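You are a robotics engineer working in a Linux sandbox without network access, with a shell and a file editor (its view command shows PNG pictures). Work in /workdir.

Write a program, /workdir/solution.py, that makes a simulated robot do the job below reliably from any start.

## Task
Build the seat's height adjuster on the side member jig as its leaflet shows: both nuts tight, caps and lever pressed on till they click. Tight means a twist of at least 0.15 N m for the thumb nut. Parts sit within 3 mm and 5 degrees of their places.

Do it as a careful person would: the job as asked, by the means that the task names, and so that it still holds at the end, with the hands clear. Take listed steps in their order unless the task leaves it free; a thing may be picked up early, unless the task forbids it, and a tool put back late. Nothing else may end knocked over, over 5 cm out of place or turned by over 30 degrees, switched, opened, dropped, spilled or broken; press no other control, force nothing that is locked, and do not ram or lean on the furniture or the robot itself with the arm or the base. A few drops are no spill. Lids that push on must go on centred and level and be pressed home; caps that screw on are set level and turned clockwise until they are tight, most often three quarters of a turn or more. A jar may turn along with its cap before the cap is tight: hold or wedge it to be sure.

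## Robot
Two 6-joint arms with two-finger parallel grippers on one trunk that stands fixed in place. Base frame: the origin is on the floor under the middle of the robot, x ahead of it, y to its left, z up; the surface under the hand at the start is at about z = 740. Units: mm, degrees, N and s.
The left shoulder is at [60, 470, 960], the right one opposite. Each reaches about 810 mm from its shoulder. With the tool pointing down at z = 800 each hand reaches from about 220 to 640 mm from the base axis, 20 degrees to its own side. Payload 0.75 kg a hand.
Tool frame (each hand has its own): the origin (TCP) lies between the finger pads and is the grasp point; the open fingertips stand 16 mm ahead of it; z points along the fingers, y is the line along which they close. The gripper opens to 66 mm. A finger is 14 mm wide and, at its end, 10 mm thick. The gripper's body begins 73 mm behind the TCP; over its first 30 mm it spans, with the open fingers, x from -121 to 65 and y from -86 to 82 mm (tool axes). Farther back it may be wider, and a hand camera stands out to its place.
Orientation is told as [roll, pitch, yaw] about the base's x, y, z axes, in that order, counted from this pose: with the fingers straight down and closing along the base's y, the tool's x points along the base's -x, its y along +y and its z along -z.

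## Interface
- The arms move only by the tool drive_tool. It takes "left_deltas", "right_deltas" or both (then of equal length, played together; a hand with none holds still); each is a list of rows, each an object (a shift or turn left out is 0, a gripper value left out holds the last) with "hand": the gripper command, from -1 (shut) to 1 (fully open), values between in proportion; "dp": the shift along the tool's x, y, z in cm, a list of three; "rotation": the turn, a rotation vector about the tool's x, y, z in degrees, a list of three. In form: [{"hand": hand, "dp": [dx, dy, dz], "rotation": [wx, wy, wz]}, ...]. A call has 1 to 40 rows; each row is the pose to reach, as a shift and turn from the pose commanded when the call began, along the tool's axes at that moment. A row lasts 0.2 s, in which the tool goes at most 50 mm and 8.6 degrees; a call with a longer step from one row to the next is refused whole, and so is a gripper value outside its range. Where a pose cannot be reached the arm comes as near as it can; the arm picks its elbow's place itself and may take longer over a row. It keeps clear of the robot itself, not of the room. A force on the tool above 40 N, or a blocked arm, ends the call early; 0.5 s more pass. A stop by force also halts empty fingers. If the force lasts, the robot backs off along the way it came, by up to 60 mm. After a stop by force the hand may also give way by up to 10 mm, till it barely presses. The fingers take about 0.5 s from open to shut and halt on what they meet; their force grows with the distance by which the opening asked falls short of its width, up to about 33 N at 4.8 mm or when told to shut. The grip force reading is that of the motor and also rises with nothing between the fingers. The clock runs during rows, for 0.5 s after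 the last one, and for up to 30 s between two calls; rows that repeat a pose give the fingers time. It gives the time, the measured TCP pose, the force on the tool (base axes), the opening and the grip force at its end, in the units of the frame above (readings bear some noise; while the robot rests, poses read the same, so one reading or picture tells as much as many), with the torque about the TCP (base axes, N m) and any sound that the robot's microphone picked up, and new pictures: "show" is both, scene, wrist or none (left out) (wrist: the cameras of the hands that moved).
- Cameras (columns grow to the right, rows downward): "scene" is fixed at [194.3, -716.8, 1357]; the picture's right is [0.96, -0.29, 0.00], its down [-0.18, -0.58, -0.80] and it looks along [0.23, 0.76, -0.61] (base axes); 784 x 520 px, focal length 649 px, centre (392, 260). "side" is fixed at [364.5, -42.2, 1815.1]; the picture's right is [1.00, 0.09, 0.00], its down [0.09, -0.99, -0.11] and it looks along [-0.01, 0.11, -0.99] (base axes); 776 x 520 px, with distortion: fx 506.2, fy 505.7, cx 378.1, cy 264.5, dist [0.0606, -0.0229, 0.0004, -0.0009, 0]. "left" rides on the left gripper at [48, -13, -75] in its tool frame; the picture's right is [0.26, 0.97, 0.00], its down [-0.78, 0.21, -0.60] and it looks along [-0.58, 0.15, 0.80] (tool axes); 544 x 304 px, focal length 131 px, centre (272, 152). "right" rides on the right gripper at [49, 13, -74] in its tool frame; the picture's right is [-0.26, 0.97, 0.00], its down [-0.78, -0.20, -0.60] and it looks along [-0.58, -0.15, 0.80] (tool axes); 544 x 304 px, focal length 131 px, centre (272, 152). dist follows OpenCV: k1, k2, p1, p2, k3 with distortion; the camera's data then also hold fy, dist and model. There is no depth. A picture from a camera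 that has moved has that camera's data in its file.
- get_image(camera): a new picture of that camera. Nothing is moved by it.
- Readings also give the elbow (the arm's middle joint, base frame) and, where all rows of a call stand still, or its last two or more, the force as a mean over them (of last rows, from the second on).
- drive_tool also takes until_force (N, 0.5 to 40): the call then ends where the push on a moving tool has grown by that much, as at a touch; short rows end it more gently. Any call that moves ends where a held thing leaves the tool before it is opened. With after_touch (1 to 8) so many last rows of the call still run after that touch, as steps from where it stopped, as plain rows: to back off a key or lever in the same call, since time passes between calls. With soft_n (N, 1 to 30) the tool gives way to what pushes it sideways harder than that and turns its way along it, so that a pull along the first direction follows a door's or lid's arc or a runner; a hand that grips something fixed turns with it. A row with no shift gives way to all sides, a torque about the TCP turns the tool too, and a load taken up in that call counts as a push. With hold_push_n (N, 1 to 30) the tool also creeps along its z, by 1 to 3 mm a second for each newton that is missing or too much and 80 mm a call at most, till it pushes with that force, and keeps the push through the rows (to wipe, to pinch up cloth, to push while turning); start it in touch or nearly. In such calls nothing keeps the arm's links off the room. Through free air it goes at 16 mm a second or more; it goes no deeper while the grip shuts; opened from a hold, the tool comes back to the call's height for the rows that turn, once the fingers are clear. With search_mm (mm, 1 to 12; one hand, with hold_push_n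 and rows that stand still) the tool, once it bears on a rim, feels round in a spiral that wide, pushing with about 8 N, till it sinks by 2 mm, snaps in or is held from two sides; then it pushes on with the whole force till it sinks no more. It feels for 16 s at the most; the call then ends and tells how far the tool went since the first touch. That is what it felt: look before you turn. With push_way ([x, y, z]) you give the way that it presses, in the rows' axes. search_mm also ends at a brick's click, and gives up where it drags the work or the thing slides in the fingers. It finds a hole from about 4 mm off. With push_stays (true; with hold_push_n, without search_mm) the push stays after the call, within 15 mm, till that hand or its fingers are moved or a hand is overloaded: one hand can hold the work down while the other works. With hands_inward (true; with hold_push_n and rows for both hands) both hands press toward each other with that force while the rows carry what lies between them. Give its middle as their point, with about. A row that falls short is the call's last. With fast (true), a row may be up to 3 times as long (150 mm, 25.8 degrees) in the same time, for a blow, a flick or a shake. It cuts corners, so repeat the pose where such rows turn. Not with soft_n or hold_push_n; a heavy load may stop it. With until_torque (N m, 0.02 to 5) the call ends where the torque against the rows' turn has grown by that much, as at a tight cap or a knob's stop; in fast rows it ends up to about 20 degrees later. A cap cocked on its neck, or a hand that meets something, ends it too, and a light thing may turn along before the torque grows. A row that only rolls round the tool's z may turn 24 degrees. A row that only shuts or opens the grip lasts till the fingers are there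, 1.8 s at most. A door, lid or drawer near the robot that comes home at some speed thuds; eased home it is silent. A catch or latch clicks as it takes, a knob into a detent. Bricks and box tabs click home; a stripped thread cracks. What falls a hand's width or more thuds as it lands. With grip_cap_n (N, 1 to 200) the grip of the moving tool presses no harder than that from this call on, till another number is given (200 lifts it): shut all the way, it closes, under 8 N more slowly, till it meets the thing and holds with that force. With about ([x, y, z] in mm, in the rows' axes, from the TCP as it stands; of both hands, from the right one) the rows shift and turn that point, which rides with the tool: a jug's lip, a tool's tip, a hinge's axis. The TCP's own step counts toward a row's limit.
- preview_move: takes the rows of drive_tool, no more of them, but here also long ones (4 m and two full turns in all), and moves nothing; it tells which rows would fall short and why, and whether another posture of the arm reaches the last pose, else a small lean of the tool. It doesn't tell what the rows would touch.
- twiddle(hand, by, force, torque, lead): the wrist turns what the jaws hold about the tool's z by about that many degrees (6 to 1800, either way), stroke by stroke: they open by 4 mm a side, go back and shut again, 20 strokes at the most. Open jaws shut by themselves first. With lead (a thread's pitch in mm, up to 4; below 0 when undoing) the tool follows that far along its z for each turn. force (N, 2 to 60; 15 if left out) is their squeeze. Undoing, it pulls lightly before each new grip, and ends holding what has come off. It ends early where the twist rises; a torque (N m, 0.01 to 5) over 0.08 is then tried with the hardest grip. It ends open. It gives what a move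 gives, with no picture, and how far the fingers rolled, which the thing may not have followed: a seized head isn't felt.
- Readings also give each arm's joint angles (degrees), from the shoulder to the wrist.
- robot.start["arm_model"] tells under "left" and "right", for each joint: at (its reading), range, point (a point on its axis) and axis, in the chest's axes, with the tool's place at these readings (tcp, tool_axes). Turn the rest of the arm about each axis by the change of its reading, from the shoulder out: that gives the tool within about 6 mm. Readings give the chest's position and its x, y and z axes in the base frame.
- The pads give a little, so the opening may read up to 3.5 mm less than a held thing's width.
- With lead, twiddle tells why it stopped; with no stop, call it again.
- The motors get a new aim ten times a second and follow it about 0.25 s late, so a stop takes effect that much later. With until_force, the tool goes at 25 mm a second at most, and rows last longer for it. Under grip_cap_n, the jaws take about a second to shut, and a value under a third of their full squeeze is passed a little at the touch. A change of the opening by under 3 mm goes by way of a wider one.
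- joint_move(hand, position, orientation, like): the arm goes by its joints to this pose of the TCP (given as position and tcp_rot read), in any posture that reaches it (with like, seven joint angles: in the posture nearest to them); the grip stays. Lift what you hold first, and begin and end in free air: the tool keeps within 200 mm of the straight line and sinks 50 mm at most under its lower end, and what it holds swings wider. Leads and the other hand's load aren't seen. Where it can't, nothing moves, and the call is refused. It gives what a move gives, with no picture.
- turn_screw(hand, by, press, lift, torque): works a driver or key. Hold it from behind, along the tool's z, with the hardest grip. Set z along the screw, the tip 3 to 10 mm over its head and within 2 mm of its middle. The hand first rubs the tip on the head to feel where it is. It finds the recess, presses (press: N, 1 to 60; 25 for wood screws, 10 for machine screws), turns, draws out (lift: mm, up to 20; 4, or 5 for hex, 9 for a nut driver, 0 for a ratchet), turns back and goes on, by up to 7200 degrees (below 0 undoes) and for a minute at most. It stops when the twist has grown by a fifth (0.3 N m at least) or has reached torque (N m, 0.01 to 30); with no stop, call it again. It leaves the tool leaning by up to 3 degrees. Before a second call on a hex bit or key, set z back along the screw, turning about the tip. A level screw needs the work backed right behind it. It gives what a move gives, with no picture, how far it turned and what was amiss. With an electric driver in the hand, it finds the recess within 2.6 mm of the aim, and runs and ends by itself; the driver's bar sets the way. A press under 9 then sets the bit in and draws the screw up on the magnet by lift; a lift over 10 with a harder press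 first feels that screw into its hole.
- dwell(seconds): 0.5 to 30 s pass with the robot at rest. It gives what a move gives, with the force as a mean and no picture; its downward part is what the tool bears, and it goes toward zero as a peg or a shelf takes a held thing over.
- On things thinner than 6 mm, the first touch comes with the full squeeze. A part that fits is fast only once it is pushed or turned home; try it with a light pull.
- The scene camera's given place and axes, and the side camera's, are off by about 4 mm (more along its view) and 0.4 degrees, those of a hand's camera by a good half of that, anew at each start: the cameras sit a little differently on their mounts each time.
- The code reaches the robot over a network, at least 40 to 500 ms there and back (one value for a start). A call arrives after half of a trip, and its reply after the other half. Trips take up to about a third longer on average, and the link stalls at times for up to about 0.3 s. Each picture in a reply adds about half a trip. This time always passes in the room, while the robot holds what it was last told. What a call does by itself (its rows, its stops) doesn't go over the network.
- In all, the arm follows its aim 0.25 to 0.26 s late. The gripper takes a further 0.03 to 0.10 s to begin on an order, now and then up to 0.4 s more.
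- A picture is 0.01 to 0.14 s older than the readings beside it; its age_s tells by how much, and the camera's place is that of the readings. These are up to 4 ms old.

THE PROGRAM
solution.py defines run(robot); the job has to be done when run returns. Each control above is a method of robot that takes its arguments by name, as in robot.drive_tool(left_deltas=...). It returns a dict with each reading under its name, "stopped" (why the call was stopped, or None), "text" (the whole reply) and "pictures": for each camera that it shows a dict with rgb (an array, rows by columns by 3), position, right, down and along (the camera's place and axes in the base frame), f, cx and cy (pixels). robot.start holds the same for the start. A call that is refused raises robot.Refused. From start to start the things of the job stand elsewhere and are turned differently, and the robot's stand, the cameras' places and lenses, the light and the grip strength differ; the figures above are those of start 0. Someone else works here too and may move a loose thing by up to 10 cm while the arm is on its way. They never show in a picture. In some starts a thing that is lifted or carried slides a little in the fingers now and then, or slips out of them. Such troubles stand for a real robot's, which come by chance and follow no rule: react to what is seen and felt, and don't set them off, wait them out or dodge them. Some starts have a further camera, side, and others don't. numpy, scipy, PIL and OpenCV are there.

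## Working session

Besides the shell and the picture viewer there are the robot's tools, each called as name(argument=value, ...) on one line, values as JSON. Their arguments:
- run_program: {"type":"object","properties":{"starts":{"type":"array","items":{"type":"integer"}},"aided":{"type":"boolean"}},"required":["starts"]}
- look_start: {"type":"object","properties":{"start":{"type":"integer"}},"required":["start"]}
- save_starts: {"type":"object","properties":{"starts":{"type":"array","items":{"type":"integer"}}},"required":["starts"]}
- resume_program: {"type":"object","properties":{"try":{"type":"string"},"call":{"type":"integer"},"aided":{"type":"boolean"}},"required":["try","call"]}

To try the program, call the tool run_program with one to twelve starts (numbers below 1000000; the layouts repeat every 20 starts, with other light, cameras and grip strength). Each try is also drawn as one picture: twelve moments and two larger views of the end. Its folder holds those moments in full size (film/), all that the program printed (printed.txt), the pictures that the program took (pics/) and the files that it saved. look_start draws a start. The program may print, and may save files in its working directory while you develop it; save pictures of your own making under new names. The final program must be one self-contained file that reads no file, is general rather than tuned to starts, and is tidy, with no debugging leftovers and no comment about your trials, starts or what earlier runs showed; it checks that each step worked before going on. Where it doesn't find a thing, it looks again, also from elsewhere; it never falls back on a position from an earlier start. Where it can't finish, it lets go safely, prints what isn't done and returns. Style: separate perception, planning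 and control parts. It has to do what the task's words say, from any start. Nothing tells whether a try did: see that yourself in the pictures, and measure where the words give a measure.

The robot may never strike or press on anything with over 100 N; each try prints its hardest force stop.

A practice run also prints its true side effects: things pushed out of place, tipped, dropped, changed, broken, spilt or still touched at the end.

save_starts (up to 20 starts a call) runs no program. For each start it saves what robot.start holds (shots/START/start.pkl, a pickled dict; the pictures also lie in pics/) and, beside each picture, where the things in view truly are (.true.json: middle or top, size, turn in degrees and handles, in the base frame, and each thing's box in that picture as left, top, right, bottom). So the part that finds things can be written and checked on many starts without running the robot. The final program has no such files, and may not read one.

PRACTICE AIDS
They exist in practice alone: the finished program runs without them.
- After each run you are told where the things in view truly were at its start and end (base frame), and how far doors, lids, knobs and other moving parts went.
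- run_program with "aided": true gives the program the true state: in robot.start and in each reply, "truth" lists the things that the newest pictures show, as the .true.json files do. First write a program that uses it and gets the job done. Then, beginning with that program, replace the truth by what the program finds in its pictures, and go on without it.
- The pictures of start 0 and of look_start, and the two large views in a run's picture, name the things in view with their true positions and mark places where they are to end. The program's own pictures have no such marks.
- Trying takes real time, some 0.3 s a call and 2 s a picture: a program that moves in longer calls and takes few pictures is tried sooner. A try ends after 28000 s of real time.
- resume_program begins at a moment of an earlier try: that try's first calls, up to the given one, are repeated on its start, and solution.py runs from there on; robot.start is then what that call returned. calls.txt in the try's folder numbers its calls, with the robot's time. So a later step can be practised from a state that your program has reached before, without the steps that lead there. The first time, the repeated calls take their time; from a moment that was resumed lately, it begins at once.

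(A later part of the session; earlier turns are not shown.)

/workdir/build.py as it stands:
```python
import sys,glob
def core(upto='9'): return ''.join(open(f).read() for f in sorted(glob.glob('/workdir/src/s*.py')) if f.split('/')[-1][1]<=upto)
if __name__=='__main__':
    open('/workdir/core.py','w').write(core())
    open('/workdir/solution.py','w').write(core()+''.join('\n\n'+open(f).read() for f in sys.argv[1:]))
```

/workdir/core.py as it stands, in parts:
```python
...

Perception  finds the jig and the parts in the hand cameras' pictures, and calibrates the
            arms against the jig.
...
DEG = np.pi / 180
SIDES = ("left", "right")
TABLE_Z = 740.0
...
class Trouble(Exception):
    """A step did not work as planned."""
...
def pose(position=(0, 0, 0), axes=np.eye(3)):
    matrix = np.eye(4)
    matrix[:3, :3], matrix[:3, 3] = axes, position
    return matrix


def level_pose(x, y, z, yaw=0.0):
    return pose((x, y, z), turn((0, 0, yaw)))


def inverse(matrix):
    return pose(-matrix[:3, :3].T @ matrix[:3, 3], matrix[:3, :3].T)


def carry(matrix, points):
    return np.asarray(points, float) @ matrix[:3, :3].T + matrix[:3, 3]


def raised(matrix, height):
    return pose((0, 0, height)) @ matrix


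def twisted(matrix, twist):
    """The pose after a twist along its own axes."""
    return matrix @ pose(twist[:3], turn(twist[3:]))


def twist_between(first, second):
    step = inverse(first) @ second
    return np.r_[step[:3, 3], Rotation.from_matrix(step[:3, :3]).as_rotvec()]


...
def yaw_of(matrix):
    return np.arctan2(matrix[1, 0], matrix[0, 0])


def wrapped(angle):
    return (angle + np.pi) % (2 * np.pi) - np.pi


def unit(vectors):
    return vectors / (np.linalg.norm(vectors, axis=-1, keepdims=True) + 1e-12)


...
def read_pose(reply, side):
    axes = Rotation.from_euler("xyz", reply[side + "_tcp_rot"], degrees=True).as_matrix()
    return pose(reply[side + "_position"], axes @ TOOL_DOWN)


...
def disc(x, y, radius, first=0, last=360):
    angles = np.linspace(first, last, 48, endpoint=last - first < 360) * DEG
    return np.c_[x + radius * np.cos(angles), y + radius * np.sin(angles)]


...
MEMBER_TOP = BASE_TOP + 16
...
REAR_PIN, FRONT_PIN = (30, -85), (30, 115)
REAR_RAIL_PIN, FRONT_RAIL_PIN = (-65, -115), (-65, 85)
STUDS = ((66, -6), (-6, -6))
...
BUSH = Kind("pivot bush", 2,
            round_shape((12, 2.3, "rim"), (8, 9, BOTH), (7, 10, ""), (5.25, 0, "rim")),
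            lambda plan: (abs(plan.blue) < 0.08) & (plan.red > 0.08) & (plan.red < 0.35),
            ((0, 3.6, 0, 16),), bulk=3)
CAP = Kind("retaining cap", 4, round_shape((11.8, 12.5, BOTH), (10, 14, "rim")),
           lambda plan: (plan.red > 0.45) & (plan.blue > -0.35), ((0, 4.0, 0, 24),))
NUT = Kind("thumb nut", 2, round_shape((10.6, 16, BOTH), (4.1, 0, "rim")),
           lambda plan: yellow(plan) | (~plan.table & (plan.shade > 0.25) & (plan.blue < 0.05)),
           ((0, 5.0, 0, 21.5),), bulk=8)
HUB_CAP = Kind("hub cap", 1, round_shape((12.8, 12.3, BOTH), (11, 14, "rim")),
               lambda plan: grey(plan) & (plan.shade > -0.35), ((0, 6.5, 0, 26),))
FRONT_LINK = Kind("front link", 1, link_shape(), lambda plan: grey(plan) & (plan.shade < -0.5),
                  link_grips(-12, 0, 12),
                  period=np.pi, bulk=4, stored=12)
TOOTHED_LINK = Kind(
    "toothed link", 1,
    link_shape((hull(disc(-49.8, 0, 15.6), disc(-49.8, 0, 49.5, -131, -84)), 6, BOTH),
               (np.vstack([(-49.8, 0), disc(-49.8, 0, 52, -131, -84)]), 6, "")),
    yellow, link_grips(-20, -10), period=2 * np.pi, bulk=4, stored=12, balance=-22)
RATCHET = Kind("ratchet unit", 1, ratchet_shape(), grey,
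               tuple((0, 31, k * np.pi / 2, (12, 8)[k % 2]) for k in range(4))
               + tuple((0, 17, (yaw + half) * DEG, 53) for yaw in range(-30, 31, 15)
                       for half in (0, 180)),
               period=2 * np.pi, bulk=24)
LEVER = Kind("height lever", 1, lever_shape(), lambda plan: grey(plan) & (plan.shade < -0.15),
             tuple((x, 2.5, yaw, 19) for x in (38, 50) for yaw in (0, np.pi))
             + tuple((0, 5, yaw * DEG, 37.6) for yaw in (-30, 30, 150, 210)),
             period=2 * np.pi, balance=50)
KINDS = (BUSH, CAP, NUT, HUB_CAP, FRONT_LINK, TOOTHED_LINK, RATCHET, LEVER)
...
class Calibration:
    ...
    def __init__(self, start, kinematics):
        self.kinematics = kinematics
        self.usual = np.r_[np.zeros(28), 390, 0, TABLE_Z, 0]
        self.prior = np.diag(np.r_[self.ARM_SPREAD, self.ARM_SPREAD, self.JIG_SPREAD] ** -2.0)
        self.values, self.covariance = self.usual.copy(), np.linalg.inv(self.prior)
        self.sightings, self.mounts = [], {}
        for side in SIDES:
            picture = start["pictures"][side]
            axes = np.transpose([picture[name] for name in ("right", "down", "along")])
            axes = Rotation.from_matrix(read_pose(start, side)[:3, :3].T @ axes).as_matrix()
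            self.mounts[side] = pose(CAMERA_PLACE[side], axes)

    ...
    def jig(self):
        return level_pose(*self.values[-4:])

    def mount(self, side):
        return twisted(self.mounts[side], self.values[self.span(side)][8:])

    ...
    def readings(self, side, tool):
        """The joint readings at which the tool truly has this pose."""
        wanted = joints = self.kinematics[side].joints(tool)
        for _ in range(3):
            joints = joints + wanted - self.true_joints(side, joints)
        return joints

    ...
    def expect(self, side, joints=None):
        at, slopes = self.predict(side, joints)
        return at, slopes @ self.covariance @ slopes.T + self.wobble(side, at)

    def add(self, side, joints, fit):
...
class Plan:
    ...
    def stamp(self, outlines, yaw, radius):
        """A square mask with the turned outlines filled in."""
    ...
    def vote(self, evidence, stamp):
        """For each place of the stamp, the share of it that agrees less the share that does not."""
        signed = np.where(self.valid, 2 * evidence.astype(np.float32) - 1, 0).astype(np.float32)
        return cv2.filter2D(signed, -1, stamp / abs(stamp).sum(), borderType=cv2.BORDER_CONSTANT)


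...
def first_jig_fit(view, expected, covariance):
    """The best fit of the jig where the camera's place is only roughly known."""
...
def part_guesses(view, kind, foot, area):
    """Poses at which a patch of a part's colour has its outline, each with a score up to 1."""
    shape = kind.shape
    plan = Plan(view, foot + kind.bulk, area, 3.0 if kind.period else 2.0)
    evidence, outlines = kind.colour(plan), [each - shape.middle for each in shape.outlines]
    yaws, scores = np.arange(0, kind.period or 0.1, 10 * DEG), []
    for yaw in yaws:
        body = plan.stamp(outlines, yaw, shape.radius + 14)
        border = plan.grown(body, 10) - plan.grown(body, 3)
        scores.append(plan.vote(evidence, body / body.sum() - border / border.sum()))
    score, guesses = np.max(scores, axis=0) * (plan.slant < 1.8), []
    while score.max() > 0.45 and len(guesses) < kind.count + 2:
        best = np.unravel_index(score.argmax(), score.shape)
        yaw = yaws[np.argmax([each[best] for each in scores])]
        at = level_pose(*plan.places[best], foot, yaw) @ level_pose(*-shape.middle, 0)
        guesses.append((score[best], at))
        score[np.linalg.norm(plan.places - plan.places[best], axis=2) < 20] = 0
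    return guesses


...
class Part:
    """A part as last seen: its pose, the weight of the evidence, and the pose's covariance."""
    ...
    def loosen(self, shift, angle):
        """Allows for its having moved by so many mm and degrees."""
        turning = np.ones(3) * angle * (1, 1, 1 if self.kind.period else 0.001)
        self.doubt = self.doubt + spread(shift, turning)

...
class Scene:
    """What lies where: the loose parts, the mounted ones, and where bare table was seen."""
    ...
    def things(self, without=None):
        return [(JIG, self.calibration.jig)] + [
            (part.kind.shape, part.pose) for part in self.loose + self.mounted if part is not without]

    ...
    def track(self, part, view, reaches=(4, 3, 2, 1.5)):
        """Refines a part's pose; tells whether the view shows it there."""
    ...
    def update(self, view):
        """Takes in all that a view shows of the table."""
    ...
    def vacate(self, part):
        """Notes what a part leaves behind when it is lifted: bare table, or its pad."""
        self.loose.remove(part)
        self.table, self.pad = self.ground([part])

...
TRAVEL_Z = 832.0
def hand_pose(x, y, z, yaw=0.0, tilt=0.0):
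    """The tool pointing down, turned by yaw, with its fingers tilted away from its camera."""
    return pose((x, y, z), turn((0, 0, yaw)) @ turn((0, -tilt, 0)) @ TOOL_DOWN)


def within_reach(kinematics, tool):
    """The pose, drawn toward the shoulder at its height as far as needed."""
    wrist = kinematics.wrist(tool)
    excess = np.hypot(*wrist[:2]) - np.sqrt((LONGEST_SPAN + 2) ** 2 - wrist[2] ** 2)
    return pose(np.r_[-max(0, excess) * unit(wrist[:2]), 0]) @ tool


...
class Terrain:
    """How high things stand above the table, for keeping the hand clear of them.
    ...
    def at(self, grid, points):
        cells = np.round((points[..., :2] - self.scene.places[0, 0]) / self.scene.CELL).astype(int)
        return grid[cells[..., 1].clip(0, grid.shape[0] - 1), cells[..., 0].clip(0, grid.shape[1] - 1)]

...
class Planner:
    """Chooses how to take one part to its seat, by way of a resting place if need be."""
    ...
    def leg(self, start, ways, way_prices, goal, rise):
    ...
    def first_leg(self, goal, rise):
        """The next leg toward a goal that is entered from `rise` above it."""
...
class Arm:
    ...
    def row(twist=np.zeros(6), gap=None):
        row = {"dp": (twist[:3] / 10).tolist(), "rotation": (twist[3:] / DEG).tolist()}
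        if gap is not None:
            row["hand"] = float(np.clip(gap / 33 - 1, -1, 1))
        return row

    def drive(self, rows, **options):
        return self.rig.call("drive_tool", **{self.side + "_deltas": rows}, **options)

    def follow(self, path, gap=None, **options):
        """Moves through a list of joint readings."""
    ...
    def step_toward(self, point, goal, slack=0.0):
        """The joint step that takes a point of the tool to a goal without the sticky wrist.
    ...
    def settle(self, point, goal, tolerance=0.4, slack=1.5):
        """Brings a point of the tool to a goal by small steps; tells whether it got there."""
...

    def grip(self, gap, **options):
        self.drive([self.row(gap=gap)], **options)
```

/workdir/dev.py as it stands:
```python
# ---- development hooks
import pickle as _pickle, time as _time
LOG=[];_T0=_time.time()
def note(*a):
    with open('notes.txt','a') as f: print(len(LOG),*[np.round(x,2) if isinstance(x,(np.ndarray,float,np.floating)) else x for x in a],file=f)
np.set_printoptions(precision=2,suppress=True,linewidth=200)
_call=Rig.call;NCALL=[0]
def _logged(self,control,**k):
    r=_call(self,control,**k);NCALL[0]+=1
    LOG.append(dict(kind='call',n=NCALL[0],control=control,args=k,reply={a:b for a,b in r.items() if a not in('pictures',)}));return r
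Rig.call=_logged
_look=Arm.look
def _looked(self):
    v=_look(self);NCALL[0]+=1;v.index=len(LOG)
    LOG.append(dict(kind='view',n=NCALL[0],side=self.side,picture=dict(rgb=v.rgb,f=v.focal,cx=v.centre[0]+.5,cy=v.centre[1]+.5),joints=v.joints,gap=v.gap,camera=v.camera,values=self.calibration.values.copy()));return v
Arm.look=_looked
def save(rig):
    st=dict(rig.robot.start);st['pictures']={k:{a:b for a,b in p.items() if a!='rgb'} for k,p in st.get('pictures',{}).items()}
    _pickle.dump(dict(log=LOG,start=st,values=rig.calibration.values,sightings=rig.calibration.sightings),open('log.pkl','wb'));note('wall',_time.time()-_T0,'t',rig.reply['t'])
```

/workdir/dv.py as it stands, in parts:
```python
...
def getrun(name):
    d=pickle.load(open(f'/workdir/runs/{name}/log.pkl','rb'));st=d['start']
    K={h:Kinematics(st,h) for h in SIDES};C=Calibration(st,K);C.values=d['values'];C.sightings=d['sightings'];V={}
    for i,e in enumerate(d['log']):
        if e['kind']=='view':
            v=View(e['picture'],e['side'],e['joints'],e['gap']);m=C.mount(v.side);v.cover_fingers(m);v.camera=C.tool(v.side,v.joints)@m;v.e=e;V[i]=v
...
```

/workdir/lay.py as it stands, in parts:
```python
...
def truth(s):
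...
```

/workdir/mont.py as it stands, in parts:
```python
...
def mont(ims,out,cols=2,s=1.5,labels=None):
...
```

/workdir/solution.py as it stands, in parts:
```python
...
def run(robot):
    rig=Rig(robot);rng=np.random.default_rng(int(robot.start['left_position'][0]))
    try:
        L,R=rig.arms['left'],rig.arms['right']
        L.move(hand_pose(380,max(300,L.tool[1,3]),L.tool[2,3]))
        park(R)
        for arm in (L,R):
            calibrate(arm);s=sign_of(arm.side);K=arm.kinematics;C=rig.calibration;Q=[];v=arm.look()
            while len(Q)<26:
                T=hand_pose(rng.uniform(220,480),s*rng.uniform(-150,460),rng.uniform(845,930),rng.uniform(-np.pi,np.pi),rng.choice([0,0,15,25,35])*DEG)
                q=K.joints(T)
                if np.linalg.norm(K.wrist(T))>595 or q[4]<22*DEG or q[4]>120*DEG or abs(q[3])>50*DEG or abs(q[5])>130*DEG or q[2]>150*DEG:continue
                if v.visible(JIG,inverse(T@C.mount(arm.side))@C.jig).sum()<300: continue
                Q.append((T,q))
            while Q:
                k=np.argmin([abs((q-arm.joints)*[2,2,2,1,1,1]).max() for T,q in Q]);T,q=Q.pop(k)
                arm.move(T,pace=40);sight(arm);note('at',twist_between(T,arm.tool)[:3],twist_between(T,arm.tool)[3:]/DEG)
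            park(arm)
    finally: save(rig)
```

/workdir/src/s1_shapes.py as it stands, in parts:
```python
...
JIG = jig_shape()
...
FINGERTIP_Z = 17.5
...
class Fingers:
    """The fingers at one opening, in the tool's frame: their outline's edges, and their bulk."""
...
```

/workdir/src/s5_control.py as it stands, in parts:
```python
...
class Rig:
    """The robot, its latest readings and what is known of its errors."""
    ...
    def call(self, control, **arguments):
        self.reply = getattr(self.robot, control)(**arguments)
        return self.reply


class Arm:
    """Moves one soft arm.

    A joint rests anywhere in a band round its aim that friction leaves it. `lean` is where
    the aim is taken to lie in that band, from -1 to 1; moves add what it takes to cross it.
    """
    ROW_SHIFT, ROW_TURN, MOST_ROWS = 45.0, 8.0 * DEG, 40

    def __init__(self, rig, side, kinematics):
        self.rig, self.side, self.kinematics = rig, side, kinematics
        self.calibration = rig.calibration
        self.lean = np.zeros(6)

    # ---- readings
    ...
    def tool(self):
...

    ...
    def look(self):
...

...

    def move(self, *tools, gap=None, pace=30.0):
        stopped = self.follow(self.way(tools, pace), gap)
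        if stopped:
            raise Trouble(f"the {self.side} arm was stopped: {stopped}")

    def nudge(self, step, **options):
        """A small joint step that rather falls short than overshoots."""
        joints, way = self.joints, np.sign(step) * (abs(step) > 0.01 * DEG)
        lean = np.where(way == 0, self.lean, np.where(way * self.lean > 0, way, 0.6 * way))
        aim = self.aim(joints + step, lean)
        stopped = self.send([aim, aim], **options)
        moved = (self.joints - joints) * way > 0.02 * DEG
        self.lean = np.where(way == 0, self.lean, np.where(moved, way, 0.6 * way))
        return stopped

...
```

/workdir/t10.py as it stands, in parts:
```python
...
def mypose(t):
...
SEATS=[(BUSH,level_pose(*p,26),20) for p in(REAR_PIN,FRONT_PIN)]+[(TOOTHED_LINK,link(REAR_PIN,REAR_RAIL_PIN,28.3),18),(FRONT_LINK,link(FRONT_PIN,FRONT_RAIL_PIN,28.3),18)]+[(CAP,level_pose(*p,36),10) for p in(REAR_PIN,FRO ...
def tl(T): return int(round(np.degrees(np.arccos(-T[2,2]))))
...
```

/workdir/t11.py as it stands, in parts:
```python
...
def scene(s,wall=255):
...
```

```bash
cd /workdir; cat > src/s6_survey.py <<'E'


class Surveyor:
    """Takes the hand cameras round to calibrate the arms and to find the parts."""
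    JIG_VIEWS = ((10, 60, 900, -20, 0), (-30, -20, 870, -75, 0), (-10, 40, 860, -50, 20),
                 (20, 60, 850, 50, 0))
    TABLE_VIEWS = ((330, 90, 930, 0), (330, 300, 930, 0), (530, 300, 940, 0), (520, 110, 930, 12))

    def __init__(self, rig, scene):
        self.rig, self.scene, self.calibration = rig, scene, rig.calibration

    def sight_jig(self, view, first=False):
        """Adds what a view shows of the jig to the calibration."""
        expected, covariance = self.calibration.expect(view.side, view.joints)
        if first:
            fit = first_jig_fit(view, expected, covariance)
        else:
            into = inverse(view.camera)
            others = [(shape, into @ at) for shape, at in self.scene.things()[1:]]
            fit = view.fit(JIG, expected, covariance, (8, 6, 4, 3, 2, 1.5), others)
        good = fit.agreement > 0.7 and fit.seen > 100
        if good:
            self.calibration.add(view.side, view.joints, fit)
            view.camera = (self.calibration.tool(view.side, view.joints)
                           @ self.calibration.mount(view.side))
        return good

    def sight_fingers(self, view):
        expected, covariance = self.calibration.expect(view.side)
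        fingers = Fingers(view.gap)
        fits = [view.fit(fingers, expected, covariance, (6, 4, 3, 2, 1.5),
                         first=twisted(expected, np.array([x, y, 0, 0, 0, 0.0])))
                for x in (0, -3, 3) for y in (0, -3, 3)]
        fit = max(fits, key=lambda each: each.agreement)
        if fit.agreement > 0.8:
            self.calibration.add(view.side, None, fit)
        return fit.agreement > 0.8

    def calibrate(self, arm):
        """Finds the jig with one arm and looks at it from several sides."""
        for x, y, z in ((420, 70, 950), (380, -30, 970), (400, 170, 970), (440, 20, 1000)):
            arm.move(within_reach(arm.kinematics, hand_pose(x, y * arm.sign, z, 15 * DEG * arm.sign)),
                     gap=66)
            view = arm.look()
            if self.sight_jig(view, first=True):
                break
        else:
            raise Trouble("the jig was not found")
        views = [view]
        for x, y, z, yaw, tilt in self.JIG_VIEWS:
            jig_x, jig_y, _ = self.calibration.jig[:3, 3]
            arm.move(within_reach(arm.kinematics, hand_pose(
                jig_x + x, jig_y + y * arm.sign, z, yaw * DEG * arm.sign, tilt * DEG)))
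            views.append(arm.look())
            self.sight_jig(views[-1])
        if not sum(self.sight_fingers(view) for view in views[:3]):
            raise Trouble(f"the {arm.side} fingers were not recognised")
        return views

    def scan(self, arm, shift=(0, 0), yaw=0.0):
        """Looks over the arm's half of the table."""
        views, jig_y = [], self.calibration.jig[1, 3]
        for x, y, z, tilt in self.TABLE_VIEWS:
            arm.move(within_reach(arm.kinematics, hand_pose(
                x + shift[0], jig_y + (y + shift[1]) * arm.sign, z, yaw * arm.sign, tilt * DEG)),
                gap=66)
            views.append(arm.look())
            if abs(y) < 200:
                self.sight_jig(views[-1])
        return views

    def survey(self):
        views = []
        for side in SIDES:
            arm = self.rig.use(side)
            views += self.calibrate(arm) + self.scan(arm)
        for view in views:
            view.camera = (self.calibration.tool(view.side, view.joints)
                           @ self.calibration.mount(view.side))
            self.scene.update(view)
E
python3 - <<'E'
p='src/s5_control.py';s=open(p).read()
s=s.replace('''        return self.reply


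class Arm:''','''        return self.reply

    def use(self, side):
        """Gives one arm the room over the table."""
        for arm in self.arms.values():
            if arm.side != side and not arm.parked:
                arm.park()
        self.arms[side].parked = False
        return self.arms[side]


class Arm:''')
s=s.replace('''        self.lean = np.zeros(6)
''','''        self.sign = 1 if side == "left" else -1
        self.lean, self.parked = np.zeros(6), False
''',1)
s=s.replace("def move(self, *tools, gap=None, pace=30.0):","def move(self, *tools, gap=None, pace=36.0):")
s=s.replace('''    def nudge(self''','''    def aloft(self, tool, depth=0.0):
        """The pose at travelling height, with a load that hangs so far below the fingertips."""
        tips = carry(tool, (3, 0, FINGERTIP_Z))[2]
        return within_reach(self.kinematics, raised(tool, max(0, TRAVEL_Z + depth - tips)))

    def park(self):
        self.move(self.aloft(self.tool), hand_pose(350, 480 * self.sign, 950))
        self.parked = True

    def nudge(self''')
open(p,'w').write(s)
E
cat > x3.py <<'E'
def run(robot):
    rig=Rig(robot);scene=Scene(rig.calibration)
    try:
        Surveyor(rig,scene).survey()
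        print(len(scene.loose),'parts, weakest %.2f'%min(p.weight for p in scene.loose))
    finally: save(rig)
E
python3 build.py dev.py x3.py; python3 -c "import solution"
```

```text
(no output)
```

run_program(starts=[102,103,107,115])

```text
start 102: the program ran to its end; ended at 73 s after 38 calls; force stops 0; side effects: none; picture: runs/009_start102/film.png
truly, at the start (base frame, mm): pivot bush middle [639.0, 308.0, 745.0], turned -111.0 degrees; pivot bush middle [267.0, 270.0, 745.0], turned 139.0 degrees; front link middle [538.0, 272.0, 755.0], turned -90.0 degrees; toothed link middle [537.0, 92.0, 755.0], turned -90.0 degrees; ratchet unit middle [542.0, -84.0, 760.0], turned 7.0 degrees; retaining cap middle [403.0, 280.0, 747.0], turned 60.0 degrees; retaining cap middle [258.0, 26.0, 747.0], turned -112.0 degrees; retaining cap middle [266.0, 175.0, 747.0], turned -132.0 degrees; retaining cap middle [351.0, 262.0, 747.0], turned 70.0 degrees; thumb nut middle [286.0, -142.0, 748.0], turned -43.0 degrees; thumb nut middle [544.0, -193.0, 748.0], turned 106.0 degrees; height lever middle [443.0, -189.0, 748.0], turned 108.0 degrees; hub cap middle [310.0, -223.0, 747.0], turned 135.0 degrees; link pad middle [538.0, 175.0, 746.0], turned -90.0 degrees
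truly, at the end (base frame, mm): pivot bush middle [639.0, 308.0, 745.0], turned -111.0 degrees; pivot bush middle [267.0, 270.0, 745.0], turned 139.0 degrees; front link middle [538.0, 272.0, 755.0], turned -90.0 degrees; toothed link middle [537.0, 92.0, 755.0], turned -90.0 degrees; ratchet unit middle [542.0, -84.0, 760.0], turned 7.0 degrees; retaining cap middle [258.0, 26.0, 747.0], turned -112.0 degrees; retaining cap middle [266.0, 175.0, 747.0], turned -132.0 degrees; retaining cap middle [351.0, 262.0, 747.0], turned 70.0 degrees; thumb nut middle [286.0, -142.0, 748.0], turned -43.0 degrees; thumb nut middle [544.0, -193.0, 748.0], turned 106.0 degrees; height lever middle [443.0, -189.0, 748.0], turned 108.0 degrees; hub cap middle [310.0, -223.0, 747.0], turned 135.0 degrees; height adjuster leaflet middle [740.0, 1.0, 873.0], turned -86.0 degrees; link pad middle [538.0, 175.0, 746.0], turned -90.0 degrees; knurled nut middle [545.0, -420.0, 748.0], turned 90.0 degrees
13 parts, weakest 0.43

start 103: the program ran to its end; ended at 71 s after 38 calls; force stops 0; side effects: none; picture: runs/009_start103/film.png
truly, at the start (base frame, mm): pivot bush middle [301.0, 160.0, 745.0], turned -123.0 degrees; pivot bush middle [540.0, 305.0, 745.0], turned 58.0 degrees; front link middle [591.0, 198.0, 755.0], turned -92.0 degrees; toothed link middle [581.0, 19.0, 755.0], turned -92.0 degrees; ratchet unit middle [591.0, -206.0, 760.0], turned -105.0 degrees; retaining cap middle [432.0, 283.0, 747.0], turned 2.0 degrees; retaining cap middle [409.0, 227.0, 747.0], turned -66.0 degrees; retaining cap middle [489.0, 212.0, 747.0], turned -87.0 degrees; retaining cap middle [361.0, 172.0, 747.0], turned -148.0 degrees; thumb nut middle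 [407.0, -356.0, 748.0], turned 166.0 degrees; thumb nut middle [318.0, -416.0, 748.0], turned 131.0 degrees; height lever middle [601.0, -323.0, 748.0], turned -172.0 degrees; hub cap middle [369.0, -309.0, 747.0], turned -3.0 degrees; link pad middle [586.0, 101.0, 746.0], turned -92.0 degrees
truly, at the end (base frame, mm): pivot bush middle [301.0, 160.0, 745.0], turned -123.0 degrees; pivot bush middle [540.0, 305.0, 745.0], turned 58.0 degrees; front link middle [591.0, 198.0, 755.0], turned -92.0 degrees; toothed link middle [581.0, 19.0, 755.0], turned -92.0 degrees; ratchet unit middle [591.0, -206.0, 760.0], turned -105.0 degrees; retaining cap middle [432.0, 283.0, 747.0], turned 2.0 degrees; retaining cap middle [409.0, 227.0, 747.0], turned -66.0 degrees; retaining cap middle [489.0, 212.0, 747.0], turned -87.0 degrees; retaining cap middle [361.0, 172.0, 747.0], turned -148.0 degrees; thumb nut middle [407.0, -356.0, 748.0], turned 166.0 degrees; thumb nut middle [318.0, -416.0, 748.0], turned 131.0 degrees; height lever middle [601.0, -323.0, 748.0], turned -172.0 degrees; hub cap middle [369.0, -309.0, 747.0], turned -3.0 degrees; height adjuster leaflet middle [771.0, -2.0, 873.0], turned -93.0 degrees; link pad middle [586.0, 101.0, 746.0], turned -92.0 degrees; orange work shirt middle [567.0, 780.0, 742.0]
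13 parts, weakest 0.33

start 107: the program ran to its end; ended at 69 s after 38 calls; force stops 0; side effects: none; picture: runs/009_start107/film.png
truly, at the start (base frame, mm): pivot bush middle [312.0, 50.0, 745.0], turned 72.0 degrees; pivot bush middle [383.0, 308.0, 745.0], turned 155.0 degrees; front link middle [593.0, 339.0, 755.0], turned -87.0 degrees; toothed link middle [601.0, 159.0, 755.0], turned -87.0 degrees; ratchet unit middle [612.0, 11.0, 760.0], turned -102.0 degrees; retaining cap middle [427.0, 316.0, 747.0], turned -174.0 degrees; retaining cap middle [360.0, 425.0, 747.0], turned 88.0 degrees; retaining cap middle [330.0, 332.0, 747.0], turned 155.0 degrees; retaining cap middle [318.0, 178.0, 747.0], turned -153.0 degrees; thumb nut middle [356.0, -77.0, 748.0], turned -14.0 degrees; thumb nut middle [411.0, -123.0, 748.0], turned -55.0 degrees; height lever middle [621.0, -137.0, 748.0], turned 131.0 degrees; hub cap middle [399.0, -246.0, 747.0], turned -165.0 degrees; link pad middle [598.0, 242.0, 746.0], turned -87.0 degrees
truly, at the end (base frame, mm): pivot bush middle [312.0, 50.0, 745.0], turned 72.0 degrees; pivot bush middle [383.0, 308.0, 745.0], turned 155.0 degrees; front link middle [593.0, 339.0, 755.0], turned -87.0 degrees; toothed link middle [601.0, 159.0, 755.0], turned -87.0 degrees; ratchet unit middle [612.0, 11.0, 760.0], turned -102.0 degrees; retaining cap middle [427.0, 316.0, 747.0], turned -174.0 degrees; retaining cap middle [360.0, 425.0, 747.0], turned 88.0 degrees; retaining cap middle [330.0, 332.0, 747.0], turned 155.0 degrees; retaining cap middle [318.0, 178.0, 747.0], turned -153.0 degrees; thumb nut middle [356.0, -77.0, 748.0], turned -14.0 degrees; thumb nut middle [411.0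, -123.0, 748.0], turned -55.0 degrees; height lever middle [621.0, -137.0, 748.0], turned 131.0 degrees; hub cap middle [399.0, -246.0, 747.0], turned -165.0 degrees; link pad middle [598.0, 242.0, 746.0], turned -87.0 degrees; knurled nut middle [595.0, -370.0, 748.0], turned 90.0 degrees; height adjuster leaflet middle [794.0, 215.0, 873.0], turned -91.0 degrees
13 parts, weakest 0.35

start 115: the program ran to its end; ended at 78 s after 38 calls; force stops 0; side effects: none; picture: runs/009_start115/film.png
truly, at the start (base frame, mm): pivot bush middle [318.0, 170.0, 745.0], turned -65.0 degrees; pivot bush middle [317.0, 111.0, 745.0], turned 104.0 degrees; front link middle [613.0, 220.0, 755.0], turned -94.0 degrees; toothed link middle [598.0, 41.0, 755.0], turned -94.0 degrees; ratchet unit middle [604.0, -116.0, 760.0], turned -90.0 degrees; retaining cap middle [458.0, 336.0, 747.0], turned -44.0 degrees; retaining cap middle [381.0, 232.0, 747.0], turned -23.0 degrees; retaining cap middle [471.0, 190.0, 747.0], turned -85.0 degrees; retaining cap middle [311.0, 267.0, 747.0], turned -70.0 degrees; thumb nut middle [312.0, -139.0, 748.0], turned -67.0 degrees; thumb nut middle [335.0, -204.0, 748.0], turned 85.0 degrees; height lever middle [526.0, -212.0, 748.0], turned -17.0 degrees; hub cap middle [348.0, -288.0, 747.0], turned -107.0 degrees; link pad middle [605.0, 124.0, 746.0], turned -94.0 degrees
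truly, at the end (base frame, mm): pivot bush middle [318.0, 170.0, 745.0], turned -65.0 degrees; pivot bush middle [317.0, 111.0, 745.0], turned 104.0 degrees; front link middle [613.0, 220.0, 755.0], turned -94.0 degrees; toothed link middle [598.0, 41.0, 755.0], turned -94.0 degrees; ratchet unit middle [604.0, -116.0, 760.0], turned -90.0 degrees; retaining cap middle [458.0, 336.0, 747.0], turned -44.0 degrees; retaining cap middle [381.0, 232.0, 747.0], turned -23.0 degrees; retaining cap middle [471.0, 190.0, 747.0], turned -85.0 degrees; retaining cap middle [311.0, 267.0, 747.0], turned -70.0 degrees; thumb nut middle [312.0, -139.0, 748.0], turned -67.0 degrees; thumb nut middle [335.0, -204.0, 748.0], turned 85.0 degrees; height lever middle [526.0, -212.0, 748.0], turned -17.0 degrees; hub cap middle [348.0, -288.0, 747.0], turned -107.0 degrees; link pad middle [605.0, 124.0, 746.0], turned -94.0 degrees; height adjuster leaflet middle [810.0, -33.0, 873.0], turned -93.0 degrees; knurled nut middle [595.0, -470.0, 748.0], turned 90.0 degrees
13 parts, weakest 0.35
```

```bash
cd /workdir; cat > t12.py <<'E'
from t10 import *
import glob
def rebuilt(name):
    d,C,V=getrun(name);S=Scene(C)
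    for v in list(V.values())[:18]:S.update(v)
    return d,C,V,S
def planall(K,C,S):
    out=[]
    for k,seat,rise in SEATS:
        goal=C.jig@seat;cands=[p for p in S.loose if p.kind is k]
        if not cands: out.append('?');continue
        p=min(cands,key=lambda p:np.linalg.norm(p.middle-goal[:3,3]));o=''
        for n in range(3):
            try: leg=Planner(K,S,p).first_leg(goal,rise+5)
            except Trouble: o+='FAIL';S.vacate(p);break
            a=p.pose@leg.picking;dest=(goal if leg.rest is None else leg.rest)@leg.spin;b=dest@leg.placing
            o+=f'{leg.side[0]}{tl(a)}'+(f'/{tl(b)}' if tl(a)!=tl(b) else'')+('' if leg.rest is None else 'm' if dest[2,3]>750 else 't');S.vacate(p);p.pose=dest
            if leg.rest is None:break
            S.loose.append(p)
        p.pose=goal;S.mounted.append(p);out.append(k.name[:2]+':'+o)
    return out
if __name__=='__main__':
  ims=[]
  for name in sorted(glob.glob('runs/'+sys.argv[1])):
    name=name[5:];d,C,V,S=rebuilt(name);s=int(name.split('start')[1])%20;T=truth(s);o=[]
    for p in S.loose:
        c=[mypose(t) for t in T if t['name']==p.kind.name]
        if not c: o.append(p.kind.name[:2]+'?');continue
        m=min(c,key=lambda m:np.linalg.norm((m-p.pose)[:3,3]));e=twist_between(m,p.pose);o.append('%s%.0f,%.0f'%(p.kind.name[:2],*(p.pose-m)[:2,3])+(',%.0fd'%(e[5]/DEG) if p.kind.period else''))
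    print(name,C.values[-4:]*[1,1,1,1/DEG],*o)
    h=Terrain(S).heights;ims.append(cv2.applyColorMap(np.uint8(np.clip(np.sqrt(h)*22,0,255)),cv2.COLORMAP_TURBO).transpose(1,0,2)[::-1,::-1])
    print('   ',*planall(C.kinematics,C,S))
  mont(ims,'v/a.png',2,1)
E
python3 t12.py '009*'; tail -qn1 runs/009*/notes.txt
```

```text
009_start102 [368.28  61.41 739.94   0.15] re-2,1 re-2,1 pi-3,1 re-2,1 pi-1,1 fr-2,1,-180d to0,1,0d hu-1,1 he-1,1,0d re-2,1 th-1,0 th-1,-0 ra-2,0,0d
    pi:l6 pi:l6 to:l7/6 fr:l0 re:r0 re:l0 re:l6 re:l0 ra:r18 th:l18 th:r12 he:r18 hu:r12
009_start103 [416.94 -38.92 740.     0.26] pi-5,1 re-4,2 pi-4,1 fr-3,2,180d re-4,3 re-3,4 re-4,4 th-1,-0 th-2,-0 hu-2,-0 he-2,0,1d to-1,0,-0d ra-3,1,0d
    pi:r24 pi:l0 to:FAIL fr:FAIL re:l0tr0 re:l0 re:l30 re:l0 ra:r6 th:r6 th:r8 he:r12 hu:r0
009_start107 [417.76 111.81 739.95  -0.01] pi-2,1 re-2,2 pi-2,1 re-2,3 re-2,3 fr-3,3,180d to-1,2,-0d th-2,1 th-2,1 ra-2,1,0d re-3,2 hu-1,2 he-3,-0,1d
    pi:l6 pi:l0 to:l13/12 fr:l0 re:l6 re:l0 re:l0 re:l0 ra:l44 th:l12 th:r24 he:r24ml0 hu:r30
009_start115 [420.84   9.48 740.01  -0.44] re3,-1 to3,-3,-1d re2,-1 pi2,-0 fr13,6,180d re3,-0 re3,-0 pi1,1 th-0,0 th-2,-2 hu-2,-2 ra0,-3,-1d he0,-2,-0d
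    pi:l24 pi:l0 to:FAIL fr:FAIL re:l24 re:l0 re:l18 re:l0 ra:r18 th:r18 th:r6 he:r16 hu:r6
38 wall 98.43 t 72.5
38 wall 96.5 t 70.7
38 wall 97.55 t 68.5
38 wall 96.98 t 77.5
```

View /workdir/v/a.png

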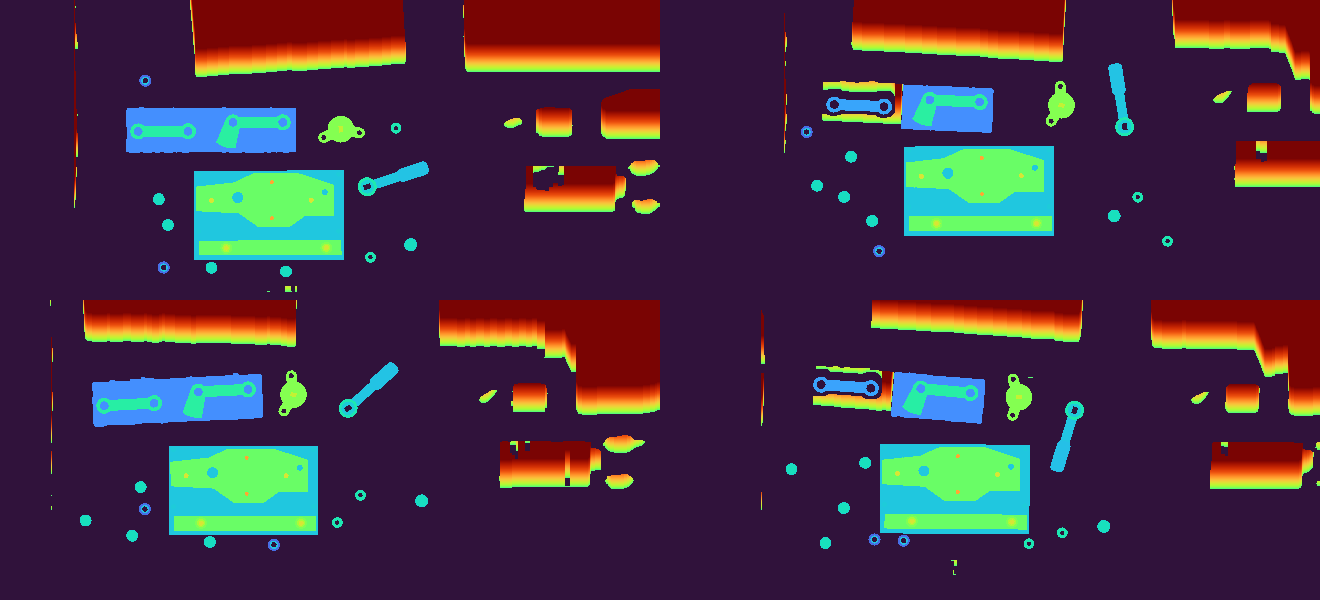

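```bash
cd /workdir; python3 - <<'E'
p='src/s3_find.py';s=open(p).read()
s=s.replace('''    score, guesses = np.max(scores, axis=0) * (plan.slant < 1.8), []
''','''    around = plan.stamp([disc(0, 0, 36)], 0, 38) - plan.stamp([disc(0, 0, 22)], 0, 38)
    bare = plan.vote(plan.table, around)
    plausible = bare > -0.45 if foot == TABLE_Z else bare < 0
    score, guesses = np.max(scores, axis=0) * (plausible & (plan.slant < 1.8)), []
''')
open(p,'w').write(s)

p='src/s5_control.py';s=open(p).read()
s=s[:s.index('    def grip(self')]+'''    def descend(self, point, depth, steady=8.0):
        """Sinks straight down: first with the wrist at rest, then keeping the hand's attitude."""
        start, joints = carry(self.tool, point), self.joints
        steady = min(steady, depth)
        path = [joints + self.step_toward(point, start - (0, 0, drop))
                for drop in np.linspace(0, steady, int(2 + steady / 2.5))[1:]]
        tool, rest = self.calibration.tool(self.side, path[-1]), depth - steady
        path += [self.calibration.readings(self.side, raised(tool, -drop))
                 for drop in np.linspace(0, rest, int(1.9 + rest / 4))[1:]]
        return self.follow(path)

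    def push(self, force, rows=3, **options):
        """Presses straight down for a while."""
        way = (self.tool[2, :3] * -1).tolist()
        return self.drive([self.row()] * rows, hold_push_n=force, push_way=way, **options)

    def grip(self, gap, **options):
        self.drive([self.row(gap=gap)], **options)
'''
open(p,'w').write(s)
E
cat > src/s7_hand.py <<'E'


class Mislaid(Trouble):
    """A part is not where it was taken to be."""


class Handler:
    """Picks parts up and sets them down, watching them with the hand's camera."""

    def __init__(self, rig, scene, surveyor):
        self.rig, self.scene, self.surveyor = rig, scene, surveyor

    def find(self, arm, part):
        """Takes a look from above; gives the part as it is known then."""
        view = arm.look()
        self.scene.update(view)
        alike = [each for each in self.scene.loose if each.kind is part.kind]
        found = min(alike, key=lambda each: np.linalg.norm(each.middle - part.middle), default=None)
        if found is None or np.linalg.norm(found.middle - part.middle) > 8:
            raise Mislaid(f"the {part.kind.name} has moved")
        if abs(wrapped(yaw_of(found.pose) - yaw_of(part.pose))) > 90 * DEG:
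            found.pose = found.pose @ level_pose(0, 0, 0, part.kind.period)
        found.loosen((2, 2, 0.3), (0.1, 0.1, 2))
        self.confirm(found, view)
        return found

    def confirm(self, part, view):
        if not self.scene.track(part, view):
            self.scene.loose.remove(part)
            raise Mislaid(f"the {part.kind.name} is not where it was")

    def pick(self, part, leg):
        """Grips a part and lifts it; gives it, and its pose in the tool's frame."""
        arm, hand = self.rig.use(leg.side), leg.picking
        opening = min(66, leg.width + Planner.PICK_PLAY)
        tool = part.pose @ hand
        overhead = pose(-30 * unit(tool[:3, 0] * (1, 1, 0))) @ tool
        arm.move(arm.aloft(arm.tool), arm.aloft(overhead), gap=66)
        part = self.find(arm, part)
        tips = carry(hand, (3, 0, FINGERTIP_Z))[2]
        above = part.kind.shape.top - tips + 7
        arm.move(raised(part.pose @ hand, above + 12), raised(part.pose @ hand, above), gap=opening)
        self.confirm(part, arm.look())
        tool, pinch = part.pose @ hand, np.array([1, 0, FINGERTIP_Z])
        arm.move(raised(tool, 3), pace=8)
        arm.settle(pinch, carry(tool, pinch), 0.8, 0.6)
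        arm.grip(0)
        if abs(arm.gap + 1.5 - leg.width) > 3.5:
            note('gap', arm.gap)
        closing = arm.tool[:3, 1]
        miss = (carry(arm.tool, pinch) - carry(part.pose @ hand, pinch)) @ closing
        part.pose = pose(miss * closing * (1, 1, 0)) @ part.pose
        part.loosen((0.6, 0.6, 0.2), (1.5, 1.5, 1.5))
        self.confirm(part, arm.look())
        held = inverse(arm.tool) @ part.pose
        self.scene.vacate(part)
        return arm, part, held

    def watch(self, arm, part, held):
        """Looks at a part in the hand; gives the view and the part's pose in the tool's frame."""
        view = arm.look()
        part.pose = arm.tool @ held
        part.loosen(0.3, 1.5)
        if not self.scene.track(part, view):
            raise Mislaid(f"the {part.kind.name} slipped")
        return view, inverse(arm.tool) @ part.pose

    def carry_over(self, arm, held, goal, height):
        """Takes the load up, across and down to a height above its goal."""
        tool = goal @ inverse(held)
        depth = carry(arm.tool, (3, 0, FINGERTIP_Z))[2] - (arm.tool @ held)[2, 3]
        lifted = within_reach(arm.kinematics, raised(arm.tool, 20))
        hover = raised(tool, height)
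        arm.move(lifted, arm.aloft(arm.tool, depth), arm.aloft(raised(hover, 10), depth), hover)

    def jig_as_seen(self, view, part):
        """The jig's pose for the arm in the posture of this view."""
        calibration, into = self.rig.calibration, inverse(view.camera)
        others = [(shape, into @ at) for shape, at in self.scene.things()[1:]]
        expected, covariance = calibration.expect(view.side, view.joints)
        fit = view.fit(JIG, expected, 4 * covariance, (4, 3, 2, 1.5),
                       others + [(part.kind.shape, into @ part.pose)])
        note('jig', fit.seen, fit.agreement, (view.camera @ fit.pose - calibration.jig)[:3, 3])
        return view.camera @ fit.pose if fit.agreement > 0.6 else calibration.jig

    def release(self, arm, part, width):
        arm.grip(min(66, width + Planner.PLACE_PLAY))
        arm.move(within_reach(arm.kinematics, raised(arm.tool, part.kind.shape.top + 12)), pace=15)

    def put_down(self, arm, part, held, leg):
        goal = leg.rest @ leg.spin
        self.carry_over(arm, held, goal, 12)
        _, held = self.watch(arm, part, held)
        arm.move(raised(goal, 3) @ inverse(held), pace=8)
        arm.descend(held[:3, 3], (arm.tool @ held)[2, 3] - goal[2, 3] + 0.5)
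        place = arm.tool @ held
        self.release(arm, part, leg.width)
        part.pose = level_pose(*place[:2, 3], goal[2, 3], yaw_of(place) * (part.kind.period > 0))
        part.doubt, part.weight = np.zeros((6, 6)), 1.0
        part.loosen((2, 2, 0.6), (0.1, 0.1, 3))
        self.scene.loose.append(part)

    def thread(self, arm, part, held, leg, seat):
        """Lowers a part over its pins; tells how far above its seat it came to rest."""
        place = seat.pose @ leg.spin
        self.carry_over(arm, held, self.rig.calibration.jig @ place, seat.clear + 7)
        for height in sorted({seat.clear, seat.entry}, reverse=True):
            for _ in range(3):
                view, held = self.watch(arm, part, held)
                goal = self.jig_as_seen(view, part) @ place
                miss = twist_between(raised(goal, height + 3), part.pose)
                note('miss', miss[:3], miss[3:] / DEG, 'held', held[:3, 3])
                if not part.kind.period:
                    place = place @ level_pose(0, 0, 0, miss[5])
                    goal, miss[5] = goal @ level_pose(0, 0, 0, miss[5]), 0
                if (abs(miss) < (3, 3, 6, 1.5 * DEG, 1.5 * DEG, 0.6 * DEG)).all():
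                    break
                arm.move(raised(goal, height + 4) @ inverse(held), pace=8)
            ok = arm.settle(held[:3, 3], raised(goal, height + 2)[:3, 3], 0.4, 1.2)
            note('settled', ok, (arm.tool @ held - goal)[:3, 3])
            if height > seat.entry:
                arm.descend(held[:3, 3], height - seat.entry - 2, steady=0.1)
        arm.descend(held[:3, 3], (arm.tool @ held - goal)[2, 3] + 2)
        note('down', (arm.tool @ held - goal)[:3, 3], arm.force)
        return held, goal
E
cat > src/s8_job.py <<'E'


# ======================================================================================
# The job
# ======================================================================================

@dataclass
class Seat:
    """Where a part belongs in the jig's frame, and from how far above it is put there."""
    kind: Kind
    name: str
    pose: np.ndarray
    clear: float            # its foot is above the pins here
    entry: float = None     # the close fit begins here
    pressed: bool = False

    def __post_init__(self):
        self.entry = self.entry or self.clear


def link_seat(kind, name, first, second):
    (x, y), (dx, dy) = np.add(first, second) / 2, np.subtract(second, first)
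    return Seat(kind, name, level_pose(x, y, MEMBER_TOP + 2.3, np.arctan2(dy, dx)), 17.7, 7.7)


PINS = {"rear pivot": REAR_PIN, "front pivot": FRONT_PIN,
        "rear rail pin": REAR_RAIL_PIN, "front rail pin": FRONT_RAIL_PIN}
SHAFT = (30, -18)
BUSH_SEATS = [Seat(BUSH, f"bush on the {name}", level_pose(*PINS[name], MEMBER_TOP), 20)
              for name in ("rear pivot", "front pivot")]
LINK_SEATS = [link_seat(TOOTHED_LINK, "toothed link", REAR_PIN, REAR_RAIL_PIN),
              link_seat(FRONT_LINK, "front link", FRONT_PIN, FRONT_RAIL_PIN)]
CAP_SEATS = [Seat(CAP, f"cap on the {name}", level_pose(*pin, MEMBER_TOP + 10), 10, pressed=True)
             for name, pin in PINS.items()]
RATCHET_SEAT = Seat(RATCHET, "ratchet unit", level_pose(*SHAFT, MEMBER_TOP), 40)
NUT_SEATS = [Seat(NUT, f"nut on the {name} stud", level_pose(*stud, MEMBER_TOP + 29), 11)
             for name, stud in zip(("far", "near"), STUDS)]
LEVER_SEAT = Seat(LEVER, "lever", level_pose(*SHAFT, MEMBER_TOP + 29, np.pi / 2), 12, pressed=True)
HUB_SEAT = Seat(HUB_CAP, "hub cap", level_pose(*SHAFT, MEMBER_TOP + 40), 5, pressed=True)
SEATS = [*BUSH_SEATS, *LINK_SEATS, *CAP_SEATS, RATCHET_SEAT, *NUT_SEATS, LEVER_SEAT, HUB_SEAT]


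class Job:
    def __init__(self, robot):
        self.rig = Rig(robot)
        self.scene = Scene(self.rig.calibration)
        self.surveyor = Surveyor(self.rig, self.scene)
        self.handler = Handler(self.rig, self.scene, self.surveyor)

    def bring(self, seat):
        """Takes a part to its seat, and keeps hold of it there."""
        calibration = self.rig.calibration
        for _ in range(3):
            goal = calibration.jig @ seat.pose
            loose = [part for part in self.scene.loose if part.kind is seat.kind]
            part = min(loose, key=lambda each: np.linalg.norm(each.middle - goal[:3, 3]))
            leg = Planner(calibration.kinematics, self.scene, part).first_leg(goal, seat.clear + 5)
            note(seat.name, leg.side, 'cost', leg.cost, 'tilt', np.arccos(-leg.picking[2, 2]) / DEG, leg.rest is not None)
            arm, part, held = self.handler.pick(part, leg)
            if leg.rest is None:
                return (arm, part, leg, *self.handler.thread(arm, part, held, leg, seat))
            self.handler.put_down(arm, part, held, leg)
E
cat >> dev.py <<'E'
_track=Scene.track
def _tracked(self,part,view,*a):
    p0=part.pose.copy();t=Part(part.kind,p0,1,part.doubt.copy());t.loosen(.3,.1);ag,sh,at,_=t.fit(view,self.things(part),*a);ok=_track(self,part,view,*a);d=twist_between(p0,at)
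    LOG[view.index].setdefault('parts',[]).append((KINDS.index(part.kind),inverse(view.camera)@at))
    note('  track',view.index,part.kind.name,ok,ag,sh,d[:3],d[3:]/DEG,'z',at[2,3]-TABLE_Z,'gap',view.gap);return ok
Scene.track=_tracked
import base64 as _b64,zlib as _zl
def checkpoint(job,tag):
    C=job.rig.calibration;S=job.scene;pp=lambda L:[(KINDS.index(p.kind),p.pose,p.weight,p.doubt) for p in L]
    st=dict(call=NCALL[0],start={k:v for k,v in START[0].items() if k!='pictures'},mounts=C.mounts,values=C.values,cov=C.covariance,sightings=C.sightings,loose=pp(S.loose),mounted=pp(S.mounted),table=np.packbits(S.table),pad=np.packbits(S.pad),arms={h:(a.lean,a.parked) for h,a in job.rig.arms.items()})
    open(f'ck_{tag}.txt','w').write(_b64.b64encode(_zl.compress(_pickle.dumps(st))).decode());note('CHECKPOINT',tag,'call',NCALL[0])
START=[None]
class _Resumed:
    def __init__(s,robot,start): s._r=robot;s.start=start
    def __getattr__(s,k): return getattr(s._r,k)
def make_job(robot):
    if 'STATE' not in globals(): START[0]=robot.start;return Job(robot)
    st=_pickle.loads(_zl.decompress(_b64.b64decode(STATE)));s0=START[0]=st['start']
    s0['pictures']={h:dict(zip(('right','down','along'),(read_pose(s0,h)[:3,:3]@st['mounts'][h][:3,:3]).T)) for h in SIDES}
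    job=Job(_Resumed(robot,s0));job.rig.reply=robot.start if 'left_position' in robot.start else robot.dwell(seconds=.5)
    C=job.rig.calibration;S=job.scene;C.values,C.covariance,C.sightings=st['values'],st['cov'],st['sightings'];NCALL[0]=st['call']
    S.loose,S.mounted=[[Part(KINDS[k],*r) for k,*r in st[n]] for n in('loose','mounted')]
    S.table,S.pad=[np.unpackbits(st[n])[:S.table.size].reshape(S.table.shape)>0 for n in('table','pad')]
    for h,a in job.rig.arms.items(): a.lean,a.parked=st['arms'][h]
    return job
def extra(r): return [l for l in r['text'].split('\n') if not l.startswith(('t:','left_','right_','chest','left joints','right joints'))]
E
cat > build.py <<'E'
import sys,glob
def core(upto='9'): return ''.join(open(f).read() for f in sorted(glob.glob('/workdir/src/s*.py')) if f.split('/')[-1][1]<=upto)
if __name__=='__main__':
    open('/workdir/core.py','w').write(core())
    open('/workdir/solution.py','w').write(core()+''.join('\n\n'+(f'STATE="{open(f).read()}"' if f.endswith('.txt') else open(f).read()) for f in sys.argv[1:]))
E
cat > x4.py <<'E'
def run(robot):
    job=make_job(robot);H=job.handler
    try:
        if 'STATE' not in globals(): job.surveyor.survey()
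        for seat in SEATS[len(job.scene.mounted):5]:
            checkpoint(job,len(job.scene.mounted))
            arm,part,leg,held,goal=job.bring(seat)
            if seat.pressed:
                for f in(6,12,20,28):
                    r=arm.push(f);note('push',f,(arm.tool@held-goal)[:3,3],arm.force,r['t'],extra(r))
            _,held=H.watch(arm,part,held);note('seated',(part.pose-goal)[:3,3])
            H.release(arm,part,leg.width);part.pose=goal;part.loosen((1,1,2),2)
            job.scene.track(part,arm.look());job.scene.mounted.append(part)
    finally: save(job.rig)
E
python3 t12.py '009*'| grep -v '^009'; python3 build.py dev.py x4.py; python3 -c "import solution"
```

```text
    pi:l6 pi:l6 to:l7/6 fr:l0 re:r0 re:l0 re:l6 re:l0 ra:r18 th:l18 th:r12 he:r18 hu:r12
    pi:r24 pi:l0 to:l37/35mr8 fr:l6 re:l0tr0 re:l0 re:l30 re:l0 ra:r6 th:r6 th:r8 he:r12 hu:r0
    pi:l6 pi:l0 to:l13/12 fr:l0 re:l6 re:l0 re:l0 re:l0 ra:l44 th:l12 th:r24 he:r24ml0 hu:r30
    pi:l24 pi:l0 to:FAIL fr:l8 re:l24 re:l0 re:l18 re:l0 ra:r18 th:r18 th:r6 he:r16 hu:r6
```

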